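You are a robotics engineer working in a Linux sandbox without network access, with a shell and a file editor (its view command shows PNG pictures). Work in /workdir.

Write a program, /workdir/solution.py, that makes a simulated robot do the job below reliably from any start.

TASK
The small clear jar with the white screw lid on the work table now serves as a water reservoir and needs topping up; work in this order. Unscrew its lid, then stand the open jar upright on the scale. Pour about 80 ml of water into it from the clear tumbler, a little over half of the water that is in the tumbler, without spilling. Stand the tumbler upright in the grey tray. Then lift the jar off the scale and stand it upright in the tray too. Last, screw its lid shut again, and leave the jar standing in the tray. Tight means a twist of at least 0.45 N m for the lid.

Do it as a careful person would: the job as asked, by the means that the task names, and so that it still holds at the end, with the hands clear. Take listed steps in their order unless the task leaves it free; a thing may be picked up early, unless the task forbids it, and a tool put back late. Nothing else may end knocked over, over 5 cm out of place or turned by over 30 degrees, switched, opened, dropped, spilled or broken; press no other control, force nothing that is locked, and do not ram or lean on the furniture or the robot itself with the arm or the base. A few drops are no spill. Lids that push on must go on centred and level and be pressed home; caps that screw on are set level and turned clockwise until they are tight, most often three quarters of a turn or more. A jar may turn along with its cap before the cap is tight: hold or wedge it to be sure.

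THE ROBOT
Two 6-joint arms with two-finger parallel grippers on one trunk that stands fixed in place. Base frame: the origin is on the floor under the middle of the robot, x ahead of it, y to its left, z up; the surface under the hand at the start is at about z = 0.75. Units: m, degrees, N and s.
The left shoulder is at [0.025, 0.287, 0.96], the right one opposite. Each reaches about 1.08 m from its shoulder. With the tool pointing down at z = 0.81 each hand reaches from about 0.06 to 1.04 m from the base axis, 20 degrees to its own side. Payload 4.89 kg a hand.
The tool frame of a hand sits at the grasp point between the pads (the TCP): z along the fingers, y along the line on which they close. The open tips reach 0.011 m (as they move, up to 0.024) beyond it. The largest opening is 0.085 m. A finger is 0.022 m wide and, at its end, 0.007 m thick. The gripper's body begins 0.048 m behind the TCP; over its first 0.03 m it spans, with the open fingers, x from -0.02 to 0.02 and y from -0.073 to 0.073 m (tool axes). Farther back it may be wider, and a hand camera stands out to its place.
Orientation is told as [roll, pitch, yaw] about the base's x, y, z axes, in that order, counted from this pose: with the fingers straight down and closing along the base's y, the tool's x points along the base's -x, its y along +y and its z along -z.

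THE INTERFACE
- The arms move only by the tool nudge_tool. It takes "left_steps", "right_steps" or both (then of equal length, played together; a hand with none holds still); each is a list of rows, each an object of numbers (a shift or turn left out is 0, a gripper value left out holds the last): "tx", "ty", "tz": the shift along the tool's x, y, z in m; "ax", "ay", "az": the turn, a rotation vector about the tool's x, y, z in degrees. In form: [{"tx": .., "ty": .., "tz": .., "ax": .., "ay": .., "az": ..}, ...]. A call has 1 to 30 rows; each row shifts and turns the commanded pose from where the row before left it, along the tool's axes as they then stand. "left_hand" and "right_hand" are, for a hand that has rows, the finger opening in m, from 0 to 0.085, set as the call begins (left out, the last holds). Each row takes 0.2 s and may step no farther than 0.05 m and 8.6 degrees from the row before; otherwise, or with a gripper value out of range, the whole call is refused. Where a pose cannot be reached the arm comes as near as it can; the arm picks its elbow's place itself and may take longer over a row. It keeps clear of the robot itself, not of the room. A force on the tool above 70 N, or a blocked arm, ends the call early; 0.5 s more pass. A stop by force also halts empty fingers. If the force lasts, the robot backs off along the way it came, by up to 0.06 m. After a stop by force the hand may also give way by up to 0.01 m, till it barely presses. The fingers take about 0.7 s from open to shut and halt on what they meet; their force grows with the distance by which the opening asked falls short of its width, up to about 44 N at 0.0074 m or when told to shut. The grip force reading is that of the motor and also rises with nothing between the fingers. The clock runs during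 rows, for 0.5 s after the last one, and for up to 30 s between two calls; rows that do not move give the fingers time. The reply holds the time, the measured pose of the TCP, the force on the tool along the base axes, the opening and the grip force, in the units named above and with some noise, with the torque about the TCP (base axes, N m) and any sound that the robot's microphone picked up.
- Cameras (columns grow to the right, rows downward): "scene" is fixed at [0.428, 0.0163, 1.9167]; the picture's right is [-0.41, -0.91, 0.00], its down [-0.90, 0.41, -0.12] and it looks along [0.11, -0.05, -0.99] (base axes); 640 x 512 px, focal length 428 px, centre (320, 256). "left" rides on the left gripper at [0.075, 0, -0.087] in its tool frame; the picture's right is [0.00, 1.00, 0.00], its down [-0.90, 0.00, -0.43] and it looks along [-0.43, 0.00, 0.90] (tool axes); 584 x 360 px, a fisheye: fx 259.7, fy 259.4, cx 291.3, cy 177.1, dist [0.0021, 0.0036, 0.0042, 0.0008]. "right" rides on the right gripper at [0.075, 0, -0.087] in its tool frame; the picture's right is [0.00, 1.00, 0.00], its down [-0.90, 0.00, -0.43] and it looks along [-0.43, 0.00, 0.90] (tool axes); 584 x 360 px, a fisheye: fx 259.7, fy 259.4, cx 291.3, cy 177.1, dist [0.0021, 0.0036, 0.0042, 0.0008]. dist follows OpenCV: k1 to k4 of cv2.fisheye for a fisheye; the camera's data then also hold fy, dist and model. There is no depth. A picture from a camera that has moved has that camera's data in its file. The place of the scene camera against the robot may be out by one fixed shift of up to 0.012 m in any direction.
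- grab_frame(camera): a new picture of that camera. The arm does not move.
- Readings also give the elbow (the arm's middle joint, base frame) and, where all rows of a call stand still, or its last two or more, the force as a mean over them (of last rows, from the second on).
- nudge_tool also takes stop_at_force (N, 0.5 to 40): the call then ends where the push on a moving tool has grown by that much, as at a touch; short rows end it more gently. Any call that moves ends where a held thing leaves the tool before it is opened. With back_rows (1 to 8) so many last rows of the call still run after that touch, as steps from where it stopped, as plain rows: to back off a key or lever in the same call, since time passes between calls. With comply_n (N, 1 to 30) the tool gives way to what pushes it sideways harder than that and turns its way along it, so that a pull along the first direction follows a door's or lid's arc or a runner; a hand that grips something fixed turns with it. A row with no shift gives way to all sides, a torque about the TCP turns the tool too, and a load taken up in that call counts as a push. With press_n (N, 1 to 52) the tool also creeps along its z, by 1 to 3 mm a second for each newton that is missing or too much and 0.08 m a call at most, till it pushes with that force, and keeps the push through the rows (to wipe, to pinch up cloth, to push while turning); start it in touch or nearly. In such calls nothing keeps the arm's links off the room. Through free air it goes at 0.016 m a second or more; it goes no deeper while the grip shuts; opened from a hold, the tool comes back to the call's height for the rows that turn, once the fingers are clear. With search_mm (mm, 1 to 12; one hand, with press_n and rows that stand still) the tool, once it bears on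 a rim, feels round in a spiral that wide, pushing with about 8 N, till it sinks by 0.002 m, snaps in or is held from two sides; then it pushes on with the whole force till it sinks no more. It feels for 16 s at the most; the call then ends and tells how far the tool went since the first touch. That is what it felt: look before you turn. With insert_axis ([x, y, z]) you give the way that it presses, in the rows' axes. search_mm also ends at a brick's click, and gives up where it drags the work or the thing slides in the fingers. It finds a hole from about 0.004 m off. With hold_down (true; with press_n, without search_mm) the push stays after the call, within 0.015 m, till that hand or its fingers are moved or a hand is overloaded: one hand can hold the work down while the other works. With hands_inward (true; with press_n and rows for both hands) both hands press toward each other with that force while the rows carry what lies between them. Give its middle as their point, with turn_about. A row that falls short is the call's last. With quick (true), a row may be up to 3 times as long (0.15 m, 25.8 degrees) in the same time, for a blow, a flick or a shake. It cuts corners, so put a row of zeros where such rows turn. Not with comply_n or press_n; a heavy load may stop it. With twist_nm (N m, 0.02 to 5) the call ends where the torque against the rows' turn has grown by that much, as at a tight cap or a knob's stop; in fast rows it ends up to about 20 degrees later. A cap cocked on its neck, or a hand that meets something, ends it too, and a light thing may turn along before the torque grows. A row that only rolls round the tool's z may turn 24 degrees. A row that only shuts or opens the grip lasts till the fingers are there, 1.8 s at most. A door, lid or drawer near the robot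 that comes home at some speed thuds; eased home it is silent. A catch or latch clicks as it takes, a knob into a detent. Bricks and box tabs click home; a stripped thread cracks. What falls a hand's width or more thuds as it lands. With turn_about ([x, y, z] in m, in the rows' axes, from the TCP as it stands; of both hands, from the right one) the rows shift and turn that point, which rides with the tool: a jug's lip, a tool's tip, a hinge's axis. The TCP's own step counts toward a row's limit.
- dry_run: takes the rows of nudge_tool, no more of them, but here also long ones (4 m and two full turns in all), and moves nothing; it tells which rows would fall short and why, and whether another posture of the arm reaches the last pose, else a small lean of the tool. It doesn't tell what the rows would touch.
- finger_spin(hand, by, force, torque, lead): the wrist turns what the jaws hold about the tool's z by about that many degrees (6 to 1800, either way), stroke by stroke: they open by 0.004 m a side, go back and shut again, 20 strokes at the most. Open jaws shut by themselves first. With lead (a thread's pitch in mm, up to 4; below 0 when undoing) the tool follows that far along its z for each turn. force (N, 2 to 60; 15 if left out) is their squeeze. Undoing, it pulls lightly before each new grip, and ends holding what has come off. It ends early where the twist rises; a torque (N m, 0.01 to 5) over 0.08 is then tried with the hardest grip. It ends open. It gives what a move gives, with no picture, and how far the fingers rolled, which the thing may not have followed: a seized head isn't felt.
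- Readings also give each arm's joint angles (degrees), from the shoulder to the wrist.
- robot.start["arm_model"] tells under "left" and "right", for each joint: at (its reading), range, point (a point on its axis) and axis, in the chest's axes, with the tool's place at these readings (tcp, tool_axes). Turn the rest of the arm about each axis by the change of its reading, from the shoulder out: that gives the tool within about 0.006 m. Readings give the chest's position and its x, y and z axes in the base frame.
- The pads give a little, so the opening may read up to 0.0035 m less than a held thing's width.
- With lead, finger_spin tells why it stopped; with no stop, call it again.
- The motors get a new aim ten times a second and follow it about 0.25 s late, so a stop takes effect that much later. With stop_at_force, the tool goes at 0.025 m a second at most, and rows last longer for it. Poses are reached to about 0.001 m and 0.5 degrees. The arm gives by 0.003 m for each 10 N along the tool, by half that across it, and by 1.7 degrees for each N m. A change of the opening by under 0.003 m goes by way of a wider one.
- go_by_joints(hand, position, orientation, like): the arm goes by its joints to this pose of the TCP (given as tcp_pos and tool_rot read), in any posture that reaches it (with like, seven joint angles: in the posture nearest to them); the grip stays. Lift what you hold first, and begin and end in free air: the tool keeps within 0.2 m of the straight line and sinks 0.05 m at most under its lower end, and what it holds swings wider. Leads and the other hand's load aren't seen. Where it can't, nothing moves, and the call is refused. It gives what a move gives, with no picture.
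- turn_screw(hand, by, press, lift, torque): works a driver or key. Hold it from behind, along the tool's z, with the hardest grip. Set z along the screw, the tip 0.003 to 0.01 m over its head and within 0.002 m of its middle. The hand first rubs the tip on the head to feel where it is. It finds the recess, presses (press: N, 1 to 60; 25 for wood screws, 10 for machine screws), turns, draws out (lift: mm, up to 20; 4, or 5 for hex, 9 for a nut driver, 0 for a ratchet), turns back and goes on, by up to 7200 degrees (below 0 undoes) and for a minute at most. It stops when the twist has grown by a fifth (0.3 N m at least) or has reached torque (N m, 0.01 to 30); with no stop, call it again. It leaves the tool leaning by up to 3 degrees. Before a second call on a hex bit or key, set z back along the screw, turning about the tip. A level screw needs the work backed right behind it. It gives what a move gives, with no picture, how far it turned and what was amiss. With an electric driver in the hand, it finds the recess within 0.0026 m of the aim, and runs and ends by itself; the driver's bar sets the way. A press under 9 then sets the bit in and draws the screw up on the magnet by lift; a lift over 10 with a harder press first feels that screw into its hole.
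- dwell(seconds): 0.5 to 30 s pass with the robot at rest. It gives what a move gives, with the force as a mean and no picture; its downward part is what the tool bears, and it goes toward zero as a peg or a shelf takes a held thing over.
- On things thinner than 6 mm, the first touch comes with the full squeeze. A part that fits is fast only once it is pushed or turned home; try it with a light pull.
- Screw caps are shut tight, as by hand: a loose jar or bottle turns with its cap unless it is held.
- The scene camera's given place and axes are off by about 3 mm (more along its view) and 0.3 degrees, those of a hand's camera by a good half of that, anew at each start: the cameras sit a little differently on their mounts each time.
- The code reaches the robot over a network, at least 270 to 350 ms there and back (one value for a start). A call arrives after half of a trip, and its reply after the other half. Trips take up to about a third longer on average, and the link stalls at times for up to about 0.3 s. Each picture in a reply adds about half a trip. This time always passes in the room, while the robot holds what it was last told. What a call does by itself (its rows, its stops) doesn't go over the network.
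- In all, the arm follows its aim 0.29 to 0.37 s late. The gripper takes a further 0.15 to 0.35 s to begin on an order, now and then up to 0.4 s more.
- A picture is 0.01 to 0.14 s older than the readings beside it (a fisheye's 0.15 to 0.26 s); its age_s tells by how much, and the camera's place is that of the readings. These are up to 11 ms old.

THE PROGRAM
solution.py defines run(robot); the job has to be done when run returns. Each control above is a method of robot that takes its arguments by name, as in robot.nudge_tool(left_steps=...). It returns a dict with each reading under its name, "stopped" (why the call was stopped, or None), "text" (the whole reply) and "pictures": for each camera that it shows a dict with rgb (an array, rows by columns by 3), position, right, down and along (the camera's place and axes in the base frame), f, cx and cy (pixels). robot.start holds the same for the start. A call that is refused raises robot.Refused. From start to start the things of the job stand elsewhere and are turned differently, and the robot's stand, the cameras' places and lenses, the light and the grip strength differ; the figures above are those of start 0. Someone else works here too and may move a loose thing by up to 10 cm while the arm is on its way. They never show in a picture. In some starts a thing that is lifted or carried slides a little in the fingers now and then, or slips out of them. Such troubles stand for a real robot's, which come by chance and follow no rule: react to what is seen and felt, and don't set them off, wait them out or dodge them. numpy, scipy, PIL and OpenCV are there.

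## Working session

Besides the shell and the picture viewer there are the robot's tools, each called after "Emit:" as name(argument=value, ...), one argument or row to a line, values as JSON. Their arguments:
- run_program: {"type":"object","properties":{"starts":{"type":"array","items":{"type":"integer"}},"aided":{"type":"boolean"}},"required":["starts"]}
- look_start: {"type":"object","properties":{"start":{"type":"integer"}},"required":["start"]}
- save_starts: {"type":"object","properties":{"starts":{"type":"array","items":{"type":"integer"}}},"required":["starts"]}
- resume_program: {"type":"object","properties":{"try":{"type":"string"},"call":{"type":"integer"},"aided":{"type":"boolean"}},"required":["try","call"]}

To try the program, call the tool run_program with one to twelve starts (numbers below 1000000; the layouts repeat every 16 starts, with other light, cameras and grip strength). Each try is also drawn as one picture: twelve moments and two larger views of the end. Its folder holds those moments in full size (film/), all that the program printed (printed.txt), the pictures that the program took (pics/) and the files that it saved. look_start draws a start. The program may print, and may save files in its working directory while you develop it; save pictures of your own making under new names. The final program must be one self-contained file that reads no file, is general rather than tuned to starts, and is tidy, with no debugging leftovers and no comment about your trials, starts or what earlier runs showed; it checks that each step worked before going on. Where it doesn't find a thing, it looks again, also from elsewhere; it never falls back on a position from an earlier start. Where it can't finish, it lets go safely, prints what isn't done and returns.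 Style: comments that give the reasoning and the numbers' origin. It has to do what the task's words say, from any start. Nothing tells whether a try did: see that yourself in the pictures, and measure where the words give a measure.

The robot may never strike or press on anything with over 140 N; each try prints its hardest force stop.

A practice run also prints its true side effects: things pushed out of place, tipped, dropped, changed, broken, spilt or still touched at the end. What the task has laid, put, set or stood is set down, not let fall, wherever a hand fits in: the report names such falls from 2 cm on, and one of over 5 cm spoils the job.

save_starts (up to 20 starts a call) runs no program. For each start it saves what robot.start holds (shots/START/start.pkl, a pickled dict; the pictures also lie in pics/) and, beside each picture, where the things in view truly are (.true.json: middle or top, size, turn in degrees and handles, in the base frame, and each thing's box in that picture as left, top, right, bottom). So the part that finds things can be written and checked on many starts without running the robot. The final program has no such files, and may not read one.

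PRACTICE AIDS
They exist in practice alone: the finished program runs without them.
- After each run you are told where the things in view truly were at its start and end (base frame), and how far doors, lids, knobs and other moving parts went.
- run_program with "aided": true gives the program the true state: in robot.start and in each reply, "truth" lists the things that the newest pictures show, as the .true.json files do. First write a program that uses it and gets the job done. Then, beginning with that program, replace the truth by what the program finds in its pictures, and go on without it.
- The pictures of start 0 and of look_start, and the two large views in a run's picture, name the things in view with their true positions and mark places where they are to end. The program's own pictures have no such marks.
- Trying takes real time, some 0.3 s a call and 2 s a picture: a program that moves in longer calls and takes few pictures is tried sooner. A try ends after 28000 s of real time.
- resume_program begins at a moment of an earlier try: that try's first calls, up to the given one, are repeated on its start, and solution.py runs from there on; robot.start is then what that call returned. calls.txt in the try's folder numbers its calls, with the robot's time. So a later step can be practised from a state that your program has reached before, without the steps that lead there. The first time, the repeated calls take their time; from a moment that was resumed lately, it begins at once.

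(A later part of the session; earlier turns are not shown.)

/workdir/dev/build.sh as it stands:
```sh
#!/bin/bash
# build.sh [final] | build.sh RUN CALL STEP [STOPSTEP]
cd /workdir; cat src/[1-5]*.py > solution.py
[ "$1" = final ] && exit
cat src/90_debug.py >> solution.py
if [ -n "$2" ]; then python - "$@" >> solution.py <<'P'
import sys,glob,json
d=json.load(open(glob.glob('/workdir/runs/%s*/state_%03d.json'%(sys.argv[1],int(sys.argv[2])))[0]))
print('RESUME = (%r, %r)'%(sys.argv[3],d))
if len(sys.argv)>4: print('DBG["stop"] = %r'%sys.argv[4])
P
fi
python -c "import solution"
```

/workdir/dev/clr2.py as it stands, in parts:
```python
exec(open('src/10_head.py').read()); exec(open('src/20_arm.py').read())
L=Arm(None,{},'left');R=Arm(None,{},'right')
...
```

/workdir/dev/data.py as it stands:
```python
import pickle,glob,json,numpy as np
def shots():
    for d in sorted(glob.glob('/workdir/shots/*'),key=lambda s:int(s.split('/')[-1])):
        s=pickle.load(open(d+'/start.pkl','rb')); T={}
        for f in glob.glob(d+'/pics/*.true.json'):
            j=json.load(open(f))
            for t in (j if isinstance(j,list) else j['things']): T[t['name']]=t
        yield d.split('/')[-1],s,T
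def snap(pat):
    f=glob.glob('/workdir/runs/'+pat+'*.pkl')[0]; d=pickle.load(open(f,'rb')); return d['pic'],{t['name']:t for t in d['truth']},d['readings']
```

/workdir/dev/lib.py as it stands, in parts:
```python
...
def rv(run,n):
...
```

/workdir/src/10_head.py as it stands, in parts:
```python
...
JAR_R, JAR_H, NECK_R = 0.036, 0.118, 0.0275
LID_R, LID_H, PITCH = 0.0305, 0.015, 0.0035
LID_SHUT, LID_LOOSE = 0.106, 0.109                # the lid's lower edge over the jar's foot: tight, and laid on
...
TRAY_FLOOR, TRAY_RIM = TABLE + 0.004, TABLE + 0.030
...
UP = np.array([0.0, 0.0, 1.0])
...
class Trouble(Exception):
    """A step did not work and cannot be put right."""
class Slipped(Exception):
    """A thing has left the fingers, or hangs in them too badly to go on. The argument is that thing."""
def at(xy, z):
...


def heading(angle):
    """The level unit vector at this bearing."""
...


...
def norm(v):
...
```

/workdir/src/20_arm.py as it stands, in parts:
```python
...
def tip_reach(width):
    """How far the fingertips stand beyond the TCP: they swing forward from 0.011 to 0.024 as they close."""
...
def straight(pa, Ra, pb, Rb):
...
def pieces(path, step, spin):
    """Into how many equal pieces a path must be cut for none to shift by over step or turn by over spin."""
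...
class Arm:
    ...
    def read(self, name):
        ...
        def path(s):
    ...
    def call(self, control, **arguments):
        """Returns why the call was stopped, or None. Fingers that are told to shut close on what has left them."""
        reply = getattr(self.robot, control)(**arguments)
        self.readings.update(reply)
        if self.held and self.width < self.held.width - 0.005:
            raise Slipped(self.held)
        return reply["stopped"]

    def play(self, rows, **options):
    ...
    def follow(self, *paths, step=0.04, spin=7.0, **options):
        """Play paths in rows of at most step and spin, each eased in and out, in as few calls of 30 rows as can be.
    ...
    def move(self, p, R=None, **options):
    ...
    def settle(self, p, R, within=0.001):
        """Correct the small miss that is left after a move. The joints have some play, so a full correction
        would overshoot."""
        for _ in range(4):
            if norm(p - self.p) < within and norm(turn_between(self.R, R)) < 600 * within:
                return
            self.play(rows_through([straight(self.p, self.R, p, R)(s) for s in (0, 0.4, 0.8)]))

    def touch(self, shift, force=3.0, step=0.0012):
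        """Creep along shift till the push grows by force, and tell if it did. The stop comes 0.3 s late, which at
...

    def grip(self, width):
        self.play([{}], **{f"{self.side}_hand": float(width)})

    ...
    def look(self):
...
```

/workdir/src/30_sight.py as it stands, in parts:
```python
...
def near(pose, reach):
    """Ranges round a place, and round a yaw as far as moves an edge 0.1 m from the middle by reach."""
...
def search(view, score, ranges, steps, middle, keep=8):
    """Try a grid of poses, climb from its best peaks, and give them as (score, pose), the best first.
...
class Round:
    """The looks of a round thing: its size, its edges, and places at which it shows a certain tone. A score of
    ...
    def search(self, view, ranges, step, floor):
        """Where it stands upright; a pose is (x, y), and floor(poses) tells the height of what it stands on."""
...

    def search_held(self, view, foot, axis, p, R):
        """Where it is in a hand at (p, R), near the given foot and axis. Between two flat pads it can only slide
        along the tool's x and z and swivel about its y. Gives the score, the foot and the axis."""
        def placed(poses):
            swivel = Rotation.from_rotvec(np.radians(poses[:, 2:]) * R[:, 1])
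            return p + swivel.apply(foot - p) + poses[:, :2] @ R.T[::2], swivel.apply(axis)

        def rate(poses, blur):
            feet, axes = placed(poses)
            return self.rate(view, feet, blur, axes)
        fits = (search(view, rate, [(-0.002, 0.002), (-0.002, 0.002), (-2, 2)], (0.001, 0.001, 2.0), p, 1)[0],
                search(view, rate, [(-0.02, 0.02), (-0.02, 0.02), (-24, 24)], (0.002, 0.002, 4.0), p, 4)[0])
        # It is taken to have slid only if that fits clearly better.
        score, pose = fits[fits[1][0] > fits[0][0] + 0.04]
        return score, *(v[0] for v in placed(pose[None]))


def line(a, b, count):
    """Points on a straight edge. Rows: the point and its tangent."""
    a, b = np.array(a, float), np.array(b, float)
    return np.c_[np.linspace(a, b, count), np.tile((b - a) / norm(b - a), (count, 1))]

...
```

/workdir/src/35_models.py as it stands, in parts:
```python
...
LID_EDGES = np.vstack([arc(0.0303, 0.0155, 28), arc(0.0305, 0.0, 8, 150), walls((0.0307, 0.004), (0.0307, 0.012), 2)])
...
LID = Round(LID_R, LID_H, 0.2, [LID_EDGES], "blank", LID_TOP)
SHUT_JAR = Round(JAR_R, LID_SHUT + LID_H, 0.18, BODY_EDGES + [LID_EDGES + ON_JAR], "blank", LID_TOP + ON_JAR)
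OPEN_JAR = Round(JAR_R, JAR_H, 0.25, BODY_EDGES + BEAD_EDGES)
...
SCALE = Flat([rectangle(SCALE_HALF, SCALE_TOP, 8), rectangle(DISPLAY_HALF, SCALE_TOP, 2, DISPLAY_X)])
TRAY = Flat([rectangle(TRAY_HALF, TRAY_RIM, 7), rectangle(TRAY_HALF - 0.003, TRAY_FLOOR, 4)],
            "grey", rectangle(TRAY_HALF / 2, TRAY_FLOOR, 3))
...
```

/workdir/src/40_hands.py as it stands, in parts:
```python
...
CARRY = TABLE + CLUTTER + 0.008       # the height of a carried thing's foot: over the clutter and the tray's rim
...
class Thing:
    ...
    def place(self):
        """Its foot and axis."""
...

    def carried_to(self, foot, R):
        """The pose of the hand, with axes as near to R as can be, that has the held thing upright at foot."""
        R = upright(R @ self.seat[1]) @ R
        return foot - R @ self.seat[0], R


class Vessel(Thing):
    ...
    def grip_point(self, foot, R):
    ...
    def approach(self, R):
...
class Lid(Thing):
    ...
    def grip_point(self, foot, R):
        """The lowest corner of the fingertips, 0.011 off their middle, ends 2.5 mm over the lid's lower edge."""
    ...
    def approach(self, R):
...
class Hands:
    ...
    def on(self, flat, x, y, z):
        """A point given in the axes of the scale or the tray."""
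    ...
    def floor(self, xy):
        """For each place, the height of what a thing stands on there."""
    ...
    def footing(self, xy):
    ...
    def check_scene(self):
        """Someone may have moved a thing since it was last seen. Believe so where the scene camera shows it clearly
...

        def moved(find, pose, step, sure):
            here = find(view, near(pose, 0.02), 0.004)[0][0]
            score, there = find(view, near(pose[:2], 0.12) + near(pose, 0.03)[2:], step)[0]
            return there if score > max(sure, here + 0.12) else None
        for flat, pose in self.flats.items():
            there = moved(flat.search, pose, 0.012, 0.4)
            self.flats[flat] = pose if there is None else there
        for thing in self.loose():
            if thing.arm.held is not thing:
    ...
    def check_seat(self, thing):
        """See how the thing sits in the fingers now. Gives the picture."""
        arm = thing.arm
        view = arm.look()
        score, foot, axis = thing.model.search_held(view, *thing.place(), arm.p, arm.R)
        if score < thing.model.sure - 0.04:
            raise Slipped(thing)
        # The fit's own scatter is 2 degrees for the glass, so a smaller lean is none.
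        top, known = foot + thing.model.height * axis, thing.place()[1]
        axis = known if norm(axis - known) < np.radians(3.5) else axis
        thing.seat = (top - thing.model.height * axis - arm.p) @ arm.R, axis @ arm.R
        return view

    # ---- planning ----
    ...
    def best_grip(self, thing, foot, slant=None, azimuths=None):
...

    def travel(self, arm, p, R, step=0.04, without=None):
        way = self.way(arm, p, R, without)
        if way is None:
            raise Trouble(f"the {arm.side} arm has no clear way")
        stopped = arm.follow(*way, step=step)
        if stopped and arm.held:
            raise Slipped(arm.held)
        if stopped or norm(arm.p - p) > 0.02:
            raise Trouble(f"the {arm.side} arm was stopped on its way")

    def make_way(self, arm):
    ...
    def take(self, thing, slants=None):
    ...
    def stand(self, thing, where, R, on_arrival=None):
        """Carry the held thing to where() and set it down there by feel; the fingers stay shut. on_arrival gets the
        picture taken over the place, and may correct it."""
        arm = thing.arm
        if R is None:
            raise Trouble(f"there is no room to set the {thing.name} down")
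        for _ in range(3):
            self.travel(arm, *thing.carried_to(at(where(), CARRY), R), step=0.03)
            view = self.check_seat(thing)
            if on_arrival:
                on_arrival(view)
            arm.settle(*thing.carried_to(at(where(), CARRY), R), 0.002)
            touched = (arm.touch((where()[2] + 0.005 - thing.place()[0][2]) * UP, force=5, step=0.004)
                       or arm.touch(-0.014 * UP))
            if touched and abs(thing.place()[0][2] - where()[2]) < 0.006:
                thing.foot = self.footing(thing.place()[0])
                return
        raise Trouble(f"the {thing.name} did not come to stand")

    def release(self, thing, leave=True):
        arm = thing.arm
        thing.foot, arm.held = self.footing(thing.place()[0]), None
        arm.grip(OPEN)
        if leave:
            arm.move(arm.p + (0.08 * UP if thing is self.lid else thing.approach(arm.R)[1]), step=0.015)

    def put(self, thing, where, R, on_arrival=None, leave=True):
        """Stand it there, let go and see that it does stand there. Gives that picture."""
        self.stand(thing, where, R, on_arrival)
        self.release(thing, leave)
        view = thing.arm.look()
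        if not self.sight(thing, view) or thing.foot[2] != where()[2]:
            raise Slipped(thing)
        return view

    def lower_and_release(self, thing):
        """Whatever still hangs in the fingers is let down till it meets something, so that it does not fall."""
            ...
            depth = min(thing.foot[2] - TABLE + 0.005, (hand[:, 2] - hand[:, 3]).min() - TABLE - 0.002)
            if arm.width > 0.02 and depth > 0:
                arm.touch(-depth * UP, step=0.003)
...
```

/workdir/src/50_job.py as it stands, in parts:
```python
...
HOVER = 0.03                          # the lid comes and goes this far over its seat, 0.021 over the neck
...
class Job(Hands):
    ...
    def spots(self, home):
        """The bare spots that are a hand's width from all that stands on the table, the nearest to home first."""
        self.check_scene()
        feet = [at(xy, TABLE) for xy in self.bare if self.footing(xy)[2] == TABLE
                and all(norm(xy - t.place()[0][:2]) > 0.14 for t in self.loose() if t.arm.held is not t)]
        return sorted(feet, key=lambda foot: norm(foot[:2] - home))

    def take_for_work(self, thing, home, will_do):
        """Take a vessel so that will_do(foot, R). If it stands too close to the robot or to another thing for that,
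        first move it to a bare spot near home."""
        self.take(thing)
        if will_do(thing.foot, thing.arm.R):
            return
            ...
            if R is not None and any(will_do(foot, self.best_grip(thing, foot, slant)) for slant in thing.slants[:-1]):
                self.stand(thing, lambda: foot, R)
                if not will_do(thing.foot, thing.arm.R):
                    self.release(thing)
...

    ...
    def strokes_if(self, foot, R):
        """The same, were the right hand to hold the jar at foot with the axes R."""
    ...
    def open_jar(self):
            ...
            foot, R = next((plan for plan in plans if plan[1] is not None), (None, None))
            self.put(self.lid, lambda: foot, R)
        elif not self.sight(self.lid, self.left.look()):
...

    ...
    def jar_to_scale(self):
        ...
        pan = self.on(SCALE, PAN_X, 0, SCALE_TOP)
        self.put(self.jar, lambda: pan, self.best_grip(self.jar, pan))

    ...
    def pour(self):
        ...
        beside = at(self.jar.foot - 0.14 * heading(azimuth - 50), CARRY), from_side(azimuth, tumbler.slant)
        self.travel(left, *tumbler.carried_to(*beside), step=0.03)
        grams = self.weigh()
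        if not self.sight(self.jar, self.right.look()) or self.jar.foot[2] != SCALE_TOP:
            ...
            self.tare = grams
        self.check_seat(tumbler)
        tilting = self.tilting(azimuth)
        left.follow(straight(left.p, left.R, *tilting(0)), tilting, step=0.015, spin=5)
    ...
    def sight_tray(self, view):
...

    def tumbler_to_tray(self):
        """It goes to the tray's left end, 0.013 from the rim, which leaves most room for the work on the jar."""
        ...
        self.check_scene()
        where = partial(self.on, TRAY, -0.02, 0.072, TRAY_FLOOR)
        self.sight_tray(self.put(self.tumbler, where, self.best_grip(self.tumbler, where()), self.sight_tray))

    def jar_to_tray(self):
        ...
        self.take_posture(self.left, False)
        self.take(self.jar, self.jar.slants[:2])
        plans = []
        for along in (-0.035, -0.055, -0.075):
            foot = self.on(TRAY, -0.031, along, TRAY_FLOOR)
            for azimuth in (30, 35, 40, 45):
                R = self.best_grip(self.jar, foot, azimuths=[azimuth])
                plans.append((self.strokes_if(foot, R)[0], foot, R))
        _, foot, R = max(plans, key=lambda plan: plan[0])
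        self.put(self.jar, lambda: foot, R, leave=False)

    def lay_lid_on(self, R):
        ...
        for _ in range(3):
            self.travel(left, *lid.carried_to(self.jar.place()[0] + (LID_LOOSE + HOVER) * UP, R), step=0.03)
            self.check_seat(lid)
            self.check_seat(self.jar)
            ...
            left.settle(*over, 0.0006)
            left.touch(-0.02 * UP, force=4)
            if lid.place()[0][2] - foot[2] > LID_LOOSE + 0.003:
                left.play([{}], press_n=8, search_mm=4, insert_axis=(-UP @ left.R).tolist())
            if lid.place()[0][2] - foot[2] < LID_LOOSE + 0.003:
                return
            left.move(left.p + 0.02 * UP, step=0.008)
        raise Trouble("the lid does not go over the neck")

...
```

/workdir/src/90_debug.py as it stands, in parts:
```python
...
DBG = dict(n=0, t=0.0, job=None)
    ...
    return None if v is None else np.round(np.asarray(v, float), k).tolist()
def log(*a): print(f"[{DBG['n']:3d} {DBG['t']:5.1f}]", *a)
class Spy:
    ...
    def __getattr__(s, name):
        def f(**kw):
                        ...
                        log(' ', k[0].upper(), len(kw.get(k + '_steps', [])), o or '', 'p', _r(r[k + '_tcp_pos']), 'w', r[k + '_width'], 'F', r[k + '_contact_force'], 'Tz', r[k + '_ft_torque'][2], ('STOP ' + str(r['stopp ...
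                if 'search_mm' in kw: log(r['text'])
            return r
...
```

```bash
cd /workdir/dev; cat > h2.py <<'E'
from lib import *
import re,os
# flats in hand pictures: score and error, by step and kind of look
res={}
for run in sorted(glob.glob('/workdir/runs/019*')):
    step='';k=0; last={}
    for l in open(run+'/printed.txt'):
        m=re.match(r'.*===== (\w+)',l)
        if m: step=m[1];k=0
        m=re.match(r"\[ *(\d+) .*PIC (\w+)",l)
        if not m: continue
        k+=1
        v,T,a=rv(os.path.basename(run),int(m[1]))
        for name,M in(('print tray',TRAY),('kitchen scale',SCALE)):
            if name=='kitchen scale' and 'kitchen scale pan' in T:
                t=T['kitchen scale pan']; yaw=t['yaw']+90; last[name]=np.r_[np.array(t['top'][:2])-.018*heading(yaw)[:2],yaw]
            elif name in T:
                t=T[name]; last[name]=np.r_[t.get('top',t.get('centre'))[:2],t['yaw']+90]
            if name not in last or not (m[2]=='scene' or (step,M) in(('jar_to_scale',SCALE),('jar_to_tray',TRAY),('tumbler_to_tray',TRAY),('pour',SCALE))): continue
            if run[-7:] in('_start3','_start4','start15') and m[2]!='scene': continue
            tr=last[name]; s,p=M.search(v,near(tr+[.008,-.007,2],.03),.004)[0]
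            res.setdefault((step,k if m[2]!='scene' else 0,m[2],name),[]).append('%.2f:%d,%d'%(s,*np.round((p-tr)[:2]*1000)))
for k,v in sorted(res.items()):
    if len(v)>3: print(k,' '.join(v))
E
time python h2.py
```

```text
('jar_to_scale', 1, 'right', 'kitchen scale') 0.13:19,24 0.13:40,-1 0.12:11,25 0.11:27,-1 0.15:36,-1 0.12:4,25 0.13:12,-2 0.13:-1,1
('jar_to_scale', 2, 'right', 'kitchen scale') 0.15:0,0 0.13:16,3 0.15:-1,0 0.17:-2,0 0.20:16,0 0.15:38,12 0.21:-1,-1 0.17:-2,0
('jar_to_tray', 1, 'right', 'print tray') 0.33:4,3 0.35:2,1 0.32:1,-2 0.34:2,0 0.34:4,2 0.33:1,2 0.34:3,1 0.33:-2,-2
('jar_to_tray', 2, 'right', 'print tray') 0.30:5,4 0.23:5,-5 0.28:0,1 0.26:6,1 0.31:2,3 0.31:2,4 0.31:9,-4 0.32:4,-1
('jar_to_tray', 3, 'right', 'print tray') 0.33:6,2 0.26:3,-3 0.29:0,0 0.25:2,3 0.26:4,2 0.31:6,2 0.33:6,1 0.33:2,2
('jar_to_tray', 4, 'right', 'print tray') 0.13:35,2 0.10:40,19 0.12:36,2 0.09:38,2 0.11:44,-9 0.09:35,2 0.10:13,1 0.11:31,2
('jar_to_tray', 5, 'right', 'print tray') 0.15:2,2 0.15:1,1 0.11:23,19 0.12:-2,1 0.13:17,2 0.14:37,3 0.13:18,28 0.15:-2,-2
('open_jar', 0, 'scene', 'kitchen scale') 0.35:7,6 0.35:7,6 0.29:16,8 0.46:0,4 0.44:-1,4 0.31:0,3 0.46:-4,0 0.52:-2,9 0.19:-3,9 0.44:-6,4 0.18:-7,5 0.46:10,1 0.53:4,4 0.52:-5,4 0.23:7,3 0.49:3,-10 0.38:8,11
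('open_jar', 0, 'scene', 'print tray') 0.51:12,4 0.49:12,4 0.51:3,8 0.49:-15,3 0.48:4,3 0.50:3,3 0.51:-1,-2 0.47:-4,7 0.46:-1,7 0.42:-4,6 0.42:-4,5 0.55:12,0 0.46:6,3 0.60:-6,1 0.58:-6,1 0.48:2,-11 0.51:11,9
('pour', 0, 'scene', 'kitchen scale') 0.32:7,8 0.44:2,7 0.42:0,4 0.41:-3,0 0.50:-2,9 0.42:-6,4 0.44:-5,4 0.42:10,0 0.39:12,1 0.48:4,4 0.49:-5,4 0.48:3,-9 0.48:2,-9 0.43:7,11 0.43:7,11
('pour', 0, 'scene', 'print tray') 0.51:12,4 0.50:3,8 0.48:4,3 0.51:-1,-2 0.47:-3,7 0.42:-4,6 0.43:-5,6 0.55:12,0 0.54:12,0 0.46:6,3 0.60:-6,1 0.48:2,-11 0.48:2,-11 0.52:11,9 0.53:11,9
('pour', 1, 'left', 'kitchen scale') 0.41:-3,1 0.35:-3,0 0.44:-7,-1 0.40:-3,2 0.40:-2,0 0.41:-6,0 0.28:-5,-1 0.35:-5,-2
('pour', 2, 'left', 'kitchen scale') 0.38:6,0 0.35:-6,-2 0.42:-12,-2 0.35:-4,2 0.42:2,-1 0.42:-9,0 0.10:-35,2 0.21:-9,-3
('pour', 3, 'left', 'kitchen scale') 0.33:0,0 0.32:-8,-2 0.42:-11,-2 0.42:1,0 0.42:1,-1 0.46:-1,0 0.17:-8,-1 0.29:-7,-1
('pour', 5, 'right', 'kitchen scale') 0.45:0,0 0.47:0,-1 0.40:-1,-1 0.50:-1,0 0.48:0,0 0.44:0,0
('pour', 6, 'right', 'kitchen scale') 0.44:0,0 0.47:0,-1 0.39:-1,-1 0.50:-1,0 0.49:0,0 0.42:0,0
('pour', 7, 'left', 'kitchen scale') 0.35:0,-1 0.23:-1,-1 0.29:-3,1 0.34:0,0 0.31:0,0 0.32:-1,-1 0.42:0,-2 0.42:-7,0
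('pour', 8, 'right', 'kitchen scale') 0.44:0,0 0.45:0,0 0.40:-1,0 0.50:0,0 0.46:1,0 0.44:0,0
('tumbler_to_tray', 0, 'scene', 'kitchen scale') 0.32:7,7 0.38:2,7 0.40:-1,4 0.37:-4,0 0.46:-3,9 0.40:-5,4 0.36:12,1 0.46:4,4 0.41:-5,4 0.43:2,-9 0.41:7,11
('tumbler_to_tray', 0, 'scene', 'print tray') 0.50:12,4 0.50:3,8 0.49:3,3 0.50:-1,-2 0.47:-20,7 0.42:-5,6 0.54:12,0 0.45:6,4 0.60:-6,1 0.48:3,-11 0.52:11,9
('tumbler_to_tray', 2, 'left', 'print tray') 0.17:0,0 0.14:2,-2 0.18:1,0 0.20:2,1 0.22:3,0 0.18:1,-2 0.19:2,0 0.17:2,3
('tumbler_to_tray', 3, 'left', 'print tray') 0.25:2,1 0.26:2,-2 0.25:3,0 0.29:2,1 0.29:0,1 0.23:0,1 0.26:1,-2 0.29:1,2
real	1m57.872s
user	1m56.401s
sys	0m1.308s
```

```bash
cd /workdir; python - <<'E'
def sub(p,*pairs):
    s=open(p).read()
    for a,b in pairs:
        assert s.count(a)==1,(p,a,s.count(a)); s=s.replace(a,b)
    open(p,'w').write(s)
sub('src/20_arm.py',
('''        """Returns why the call was stopped, or None. Fingers that are told to shut close on what has left them."""
''','''        """Returns why the call was stopped, or None. Fingers that have closed to well under the jar's neck, the
        narrowest that there is to hold, have lost their load."""
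'''),
("self.width < self.held.width - 0.005:","self.width < 2 * NECK_R - 0.01:"),
('''        for _ in range(4):
            if norm(p - self.p) < within''','''        if pieces(straight(self.p, self.R, p, R), 0.008, 4) > 1:
            self.move(p, R, step=0.012, spin=4)
        for _ in range(4):
            if norm(p - self.p) < within'''),
('''    def grip(self, width):''','''    def load(self):
        """The weight that the hand bears, in N."""
        self.call("dwell", seconds=1.0)
        return -self.read("contact_force")[2]

    def grip(self, width):'''))
sub('src/30_sight.py',
('''    def search_held(self, view, foot, axis, p, R):
        """Where it is in a hand at (p, R), near the given foot and axis. Between two flat pads it can only slide
        along the tool's x and z and swivel about its y. Gives the score, the foot and the axis."""
        def placed(poses):
            swivel = Rotation.from_rotvec(np.radians(poses[:, 2:]) * R[:, 1])
            return p + swivel.apply(foot - p) + poses[:, :2] @ R.T[::2], swivel.apply(axis)

        def rate(poses, blur):
            feet, axes = placed(poses)
            return self.rate(view, feet, blur, axes)
        fits = (search(view, rate, [(-0.002, 0.002), (-0.002, 0.002), (-2, 2)], (0.001, 0.001, 2.0), p, 1)[0],
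                search(view, rate, [(-0.02, 0.02), (-0.02, 0.02), (-24, 24)], (0.002, 0.002, 4.0), p, 4)[0])
        # It is taken to have slid only if that fits clearly better.
        score, pose = fits[fits[1][0] > fits[0][0] + 0.04]
        return score, *(v[0] for v in placed(pose[None]))
''','''    def search_held(self, view, foot, axis, p, R):
        """Where it is in a hand at (p, R), near the given foot and axis. Between two flat pads it can only slide
        ahead and down, and swivel about the tool's y; and its top cannot be below the fingertips. Gives the score,
        the foot and the axis."""
        fingertips = p + np.array([[x, 0, tip_reach(2 * self.radius)] for x in (-0.011, 0.011)]) @ R.T
        lowest = self.height + ((foot - fingertips) @ axis).max()

        def placed(poses):
            swivel = Rotation.from_rotvec(np.radians(poses[:, 2:]) * R[:, 1])
            return p + swivel.apply(foot - p + poses[:, :2] @ [np.cross(R[:, 1], axis), -axis]), swivel.apply(axis)

        def rate(poses, blur):
            # Seen from above a swivel hardly shows, so it must earn its keep by 0.003 a degree.
            feet, axes = placed(poses)
            return self.rate(view, feet, blur, axes) - 0.003 * np.abs(poses[:, 2]) - (poses[:, 1] > lowest)
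        fits = (search(view, rate, [(-0.002, 0.002), (-0.002, 0.002), (-2, 2)], (0.001, 0.001, 2.0), p, 1)[0],
                search(view, rate, [(-0.012, 0.012), (-0.018, lowest), (-32, 32)], (0.002, 0.002, 4.0), p, 4)[0])
        # It is taken to have slid only if that fits clearly better.
        score, pose = fits[fits[1][0] > fits[0][0] + 0.04]
        return score, *(v[0] for v in placed(pose[None]))
'''))
sub('src/35_models.py',
('''SHUT_JAR = Round(''','''HELD_LID = Round(LID_R, LID_H, 0.25, [LID_EDGES])                                          # the hand shades its top
SHUT_JAR = Round('''))
sub('src/40_hands.py',
('''        def moved(find, pose, step, sure):
            here = find(view, near(pose, 0.02), 0.004)[0][0]
            score, there = find(view, near(pose[:2], 0.12) + near(pose, 0.03)[2:], step)[0]
            return there if score > max(sure, here + 0.12) else None
        for flat, pose in self.flats.items():
            there = moved(flat.search, pose, 0.012, 0.4)
''','''        def moved(find, pose, step, sure):
            here = max((score for score, fit in find(view, near(pose, 0.016), 0.004) if norm((fit - pose)[:2]) < 0.02),
                       default=0)
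            score, there = find(view, near(pose[:2], 0.12) + near(pose, 0.05)[2:], step)[0]
            return there if score > max(sure, here + 0.12) else None
        for flat, pose in self.flats.items():
            there = moved(flat.search, pose, 0.012, 0.33)
'''),
('''        """See how the thing sits in the fingers now. Gives the picture."""
        arm = thing.arm
        view = arm.look()
        score, foot, axis = thing.model.search_held(view, *thing.place(), arm.p, arm.R)
        if score < thing.model.sure - 0.04:
            raise Slipped(thing)
        # The fit's own scatter is 2 degrees for the glass, so a smaller lean is none.
        top, known = foot + thing.model.height * axis, thing.place()[1]
        axis = known if norm(axis - known) < np.radians(3.5) else axis
        thing.seat = (top - thing.model.height * axis - arm.p) @ arm.R, axis @ arm.R
        return view
''','''        """See how the thing sits in the fingers now, and tell if it could be seen."""
        arm, model = thing.arm, HELD_LID if thing is self.lid else thing.model
        score, foot, axis = model.search_held(arm.look(), *thing.place(), arm.p, arm.R)
        if score < 0.7 * model.sure:
            return False
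        # The fit's own scatter is 2 degrees for the glass, so a smaller lean is none.
        top, known = foot + model.height * axis, thing.place()[1]
        axis = known if norm(axis - known) < np.radians(4) else axis
        thing.seat = (top - model.height * axis - arm.p) @ arm.R, axis @ arm.R
        return True

    def stands(self, thing):
        """Whether a thing that is still in the fingers would stay standing without them."""
        foot, axis = thing.place()
        under = self.floor(np.array([foot + 0.02 * heading(a) for a in range(0, 360, 45)])[:, :2])
        return bool((np.abs(under - foot[2]) < 0.008).all()) and axis[2] > np.cos(np.radians(12))
'''),
('''    def carried_to(self, foot, R):''','''    def has_slid(self):
        """Whether it is held too far from its proper grip to be worked with."""
        return norm(self.grip_point(self.place()[0], self.arm.R) - self.arm.p) > 0.012

    def carried_to(self, foot, R):'''),
('''    def travel(self, arm, p, R, step=0.04, without=None):
        way = self.way(arm, p, R, without)
        if way is None:
            raise Trouble(f"the {arm.side} arm has no clear way")
        stopped = arm.follow(*way, step=step)
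        if stopped and arm.held:
            raise Slipped(arm.held)
        if stopped or norm(arm.p - p) > 0.02:
            raise Trouble(f"the {arm.side} arm was stopped on its way")
''','''    def clear_way(self, arm, p, R, without=None):
        way = self.way(arm, p, R, without)
        if way is None:
            raise Trouble(f"the {arm.side} arm has no clear way")
        return way

    def travel(self, arm, p, R, without=None):
        stopped = arm.follow(*self.clear_way(arm, p, R, without))
        if stopped and arm.held:
            raise Slipped(arm.held)
        if stopped or norm(arm.p - p) > 0.02:
            raise Trouble(f"the {arm.side} arm was stopped on its way")

    def carry(self, thing, foot, R):
        """Bring the held thing to hang upright at foot. A vessel that slides in the fingers lands on the table while
        they still hold its top, and dragged on it would tip or push things away. So it goes low, slowly and by feel:
        the hand must bear over half of the empty jar's 1.8 N, and stops at a push that would shift the tray."""
        arm = thing.arm
        if thing is self.lid:
            return self.travel(arm, *thing.carried_to(foot, R))
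        for _ in range(8):
            up, across, down = self.clear_way(arm, *thing.carried_to(foot, R))
            arm.follow(up, step=0.015)
            if arm.load() > 1 and not arm.follow(across, down, step=0.02, stop_at_force=2) and arm.load() > 1:
                return None
            if not self.check_seat(thing) and arm.load() < 1 or self.stands(thing):
                raise Slipped(thing)
        raise Trouble(f"the {thing.name} keeps meeting something on its way")
'''),
('''        """Carry the held thing to where() and set it down there by feel; the fingers stay shut. on_arrival gets the
        picture taken over the place, and may correct it."""''','''        """Carry the held thing to where(misses) and set it down there by feel; the fingers stay shut. on_arrival gets
        a picture taken over the place, and may correct it."""'''),
('''        for _ in range(3):
            self.travel(arm, *thing.carried_to(at(where(), CARRY), R), step=0.03)
            view = self.check_seat(thing)
            if on_arrival:
                on_arrival(view)
            arm.settle(*thing.carried_to(at(where(), CARRY), R), 0.002)
            touched = (arm.touch((where()[2] + 0.005 - thing.place()[0][2]) * UP, force=5, step=0.004)
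                       or arm.touch(-0.014 * UP))
            if touched and abs(thing.place()[0][2] - where()[2]) < 0.006:
                thing.foot = self.footing(thing.place()[0])
                return
''','''        for misses in range(4):
            self.carry(thing, at(where(misses), CARRY), R)
            if on_arrival:
                on_arrival(arm.look())
            foot = where(misses)
            arm.settle(*thing.carried_to(at(foot, CARRY), R), 0.002)
            touched = (arm.touch((foot[2] + 0.005 - thing.place()[0][2]) * UP, force=5, step=0.004)
                       or arm.touch(-0.024 * UP))
            # Met too early or too late, it has either slid in the fingers or come down on an edge.
            if abs(thing.place()[0][2] - foot[2]) > 0.004:
                self.check_seat(thing)
            if touched and self.stands(thing):
                thing.foot = self.footing(thing.place()[0])
                return
'''),
('''            arm.move(arm.p + (0.08 * UP if thing is self.lid else thing.approach(arm.R)[1]), step=0.015)
''','''            arm.move(arm.p + (0.08 * UP if thing is self.lid else thing.approach(arm.R)[1]), step=0.015)
        elif norm(thing.grip_point(thing.foot, arm.R) - arm.p) > 0.004:
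            arm.move(thing.grip_point(thing.foot, arm.R), step=0.012)
'''),
("thing.foot[2] != where()[2]:","thing.foot[2] != where(0)[2]:"),
("if arm.width > 0.02 and depth > 0:","if arm.width > 0.01 and depth > 0:"))
sub('src/50_job.py',
("self.stand(thing, lambda: foot, R)\n                if not will_do(thing.foot, thing.arm.R):","self.stand(thing, lambda _: foot, R)\n                if thing.has_slid() or not will_do(thing.foot, thing.arm.R):"),
("self.put(self.lid, lambda: foot, R)","self.put(self.lid, lambda _: foot, R)"),
("self.put(self.jar, lambda: pan,","self.put(self.jar, lambda _: pan,"),
("        self.travel(left, *tumbler.carried_to(*beside), step=0.03)\n","        self.carry(tumbler, *beside)\n"),
('''        self.check_seat(tumbler)
        tilting =''','''        if not self.check_seat(tumbler) or tumbler.has_slid():
            self.stand(tumbler, lambda _: tumbler.foot, self.best_grip(tumbler, tumbler.foot))
            raise Slipped(tumbler)
        tilting ='''),
('''        where = partial(self.on, TRAY, -0.02, 0.072, TRAY_FLOOR)
        self.sight_tray(self.put(self.tumbler, where, self.best_grip(self.tumbler, where()), self.sight_tray))
''','''        where = partial(self.in_tray, -0.02, 0.072)
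        self.sight_tray(self.put(self.tumbler, where, self.best_grip(self.tumbler, where(0)), self.sight_tray))
'''),
('''    def tumbler_to_tray(self):''','''    def in_tray(self, across, along, misses):
        """A place in the tray; each time that a vessel comes down on the rim, it lies farther in."""
        return self.on(TRAY, across + 0.008 * misses, along - np.sign(along) * 0.005 * misses, TRAY_FLOOR)

    def tumbler_to_tray(self):'''),
('''        self.take(self.jar, self.jar.slants[:2])
        plans = []
        for along in (-0.035, -0.055, -0.075):
            foot = self.on(TRAY, -0.031, along, TRAY_FLOOR)
            for azimuth in (30, 35, 40, 45):
                R = self.best_grip(self.jar, foot, azimuths=[azimuth])
                plans.append((self.strokes_if(foot, R)[0], foot, R))
        _, foot, R = max(plans, key=lambda plan: plan[0])
        self.put(self.jar, lambda: foot, R, leave=False)
''','''        self.check_scene()
        self.take(self.jar, self.jar.slants[:2])
        plans = []
        for along, azimuth in product((-0.035, -0.055, -0.075), (30, 35, 40, 45)):
            where = partial(self.in_tray, -0.031, along)
            R = self.best_grip(self.jar, where(0), azimuths=[azimuth])
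            plans.append((self.strokes_if(where(0), R)[0], where, R))
        _, where, R = max(plans, key=lambda plan: plan[0])
        self.put(self.jar, where, R, leave=False)
'''),
("            self.travel(left, *lid.carried_to(self.jar.place()[0] + (LID_LOOSE + HOVER) * UP, R), step=0.03)\n","            self.carry(lid, self.jar.place()[0] + (LID_LOOSE + HOVER) * UP, R)\n"),
('''            left.touch(-0.02 * UP, force=4)
            if lid.place()[0][2] - foot[2] > LID_LOOSE + 0.003:
                left.play([{}], press_n=8, search_mm=4, insert_axis=(-UP @ left.R).tolist())
            if lid.place()[0][2] - foot[2] < LID_LOOSE + 0.003:
                return
''','''            if left.touch(-0.02 * UP, force=4):
                if lid.place()[0][2] - foot[2] > LID_LOOSE + 0.003:
                    left.play([{}], press_n=8, search_mm=4, insert_axis=(-UP @ left.R).tolist())
                if lid.place()[0][2] - foot[2] < LID_LOOSE + 0.003:
                    return
'''))
sub('src/90_debug.py',
('''def log(*a): print(f"[{DBG['n']:3d} {DBG['t']:5.1f}]", *a)''','''import builtins
def log(*a):
    with open('log.txt', 'a') as f: builtins.print(f"[{DBG['n']:3d} {DBG['t']:5.1f}]", *a, file=f)
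def print(*a): builtins.print(*a); log('PRINT', *a)'''),
("                if 'search_mm' in kw: log(r['text'])","                if 'search_mm' in kw: log(r['text'][:300])\n                if name == 'dwell': log('dwell', {k: v for k, v in r.items() if 'force' in k and 'grip' not in k})"))
E
sed -i 's/^python -c "import solution"/python -c "import solution"; rm -f log.txt/' dev/build.sh
ls runs/019_start{3,4,15}/state*; bash dev/build.sh 019_start4 41 pour jar_to_tray 2>&1 | tail -1; grep "=====" runs/019_start4/printed.txt runs/019_start3/printed.txt runs/019_start15/printed.txt
```

```text
runs/019_start15/state_000.json
runs/019_start15/state_041.json
runs/019_start15/state_050.json
runs/019_start15/state_069.json
runs/019_start15/state_077.json
runs/019_start3/state_000.json
runs/019_start3/state_052.json
runs/019_start3/state_074.json
runs/019_start3/state_133.json
runs/019_start3/state_142.json
runs/019_start3/state_159.json
runs/019_start4/state_000.json
runs/019_start4/state_031.json
runs/019_start4/state_040.json
runs/019_start4/state_091.json
runs/019_start4/state_100.json
IndexError: list index out of range
runs/019_start4/printed.txt:[  0   0.0] ===== survey
runs/019_start4/printed.txt:[  0   0.0] ===== open_jar
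runs/019_start4/printed.txt:[ 31  96.0] ===== jar_to_scale
runs/019_start4/printed.txt:[ 40 119.6] ===== pour
runs/019_start4/printed.txt:[ 91 234.0] ===== tumbler_to_tray
runs/019_start4/printed.txt:[100 252.7] ===== jar_to_tray
runs/019_start3/printed.txt:[  0   0.0] ===== survey
runs/019_start3/printed.txt:[  0   0.0] ===== open_jar
runs/019_start3/printed.txt:[ 52 135.7] ===== jar_to_scale
runs/019_start3/printed.txt:[ 74 181.8] ===== pour
runs/019_start3/printed.txt:[133 310.2] ===== tumbler_to_tray
runs/019_start3/printed.txt:[142 328.3] ===== jar_to_tray
runs/019_start3/printed.txt:[159 371.6] ===== shut_jar
runs/019_start15/printed.txt:[  0   0.0] ===== survey
runs/019_start15/printed.txt:[  0   0.0] ===== open_jar
runs/019_start15/printed.txt:[ 41 121.2] ===== jar_to_scale
runs/019_start15/printed.txt:[ 50 147.2] ===== pour
runs/019_start15/printed.txt:[ 69 201.1] ===== tumbler_to_tray
runs/019_start15/printed.txt:[ 77 218.7] ===== jar_to_tray
```

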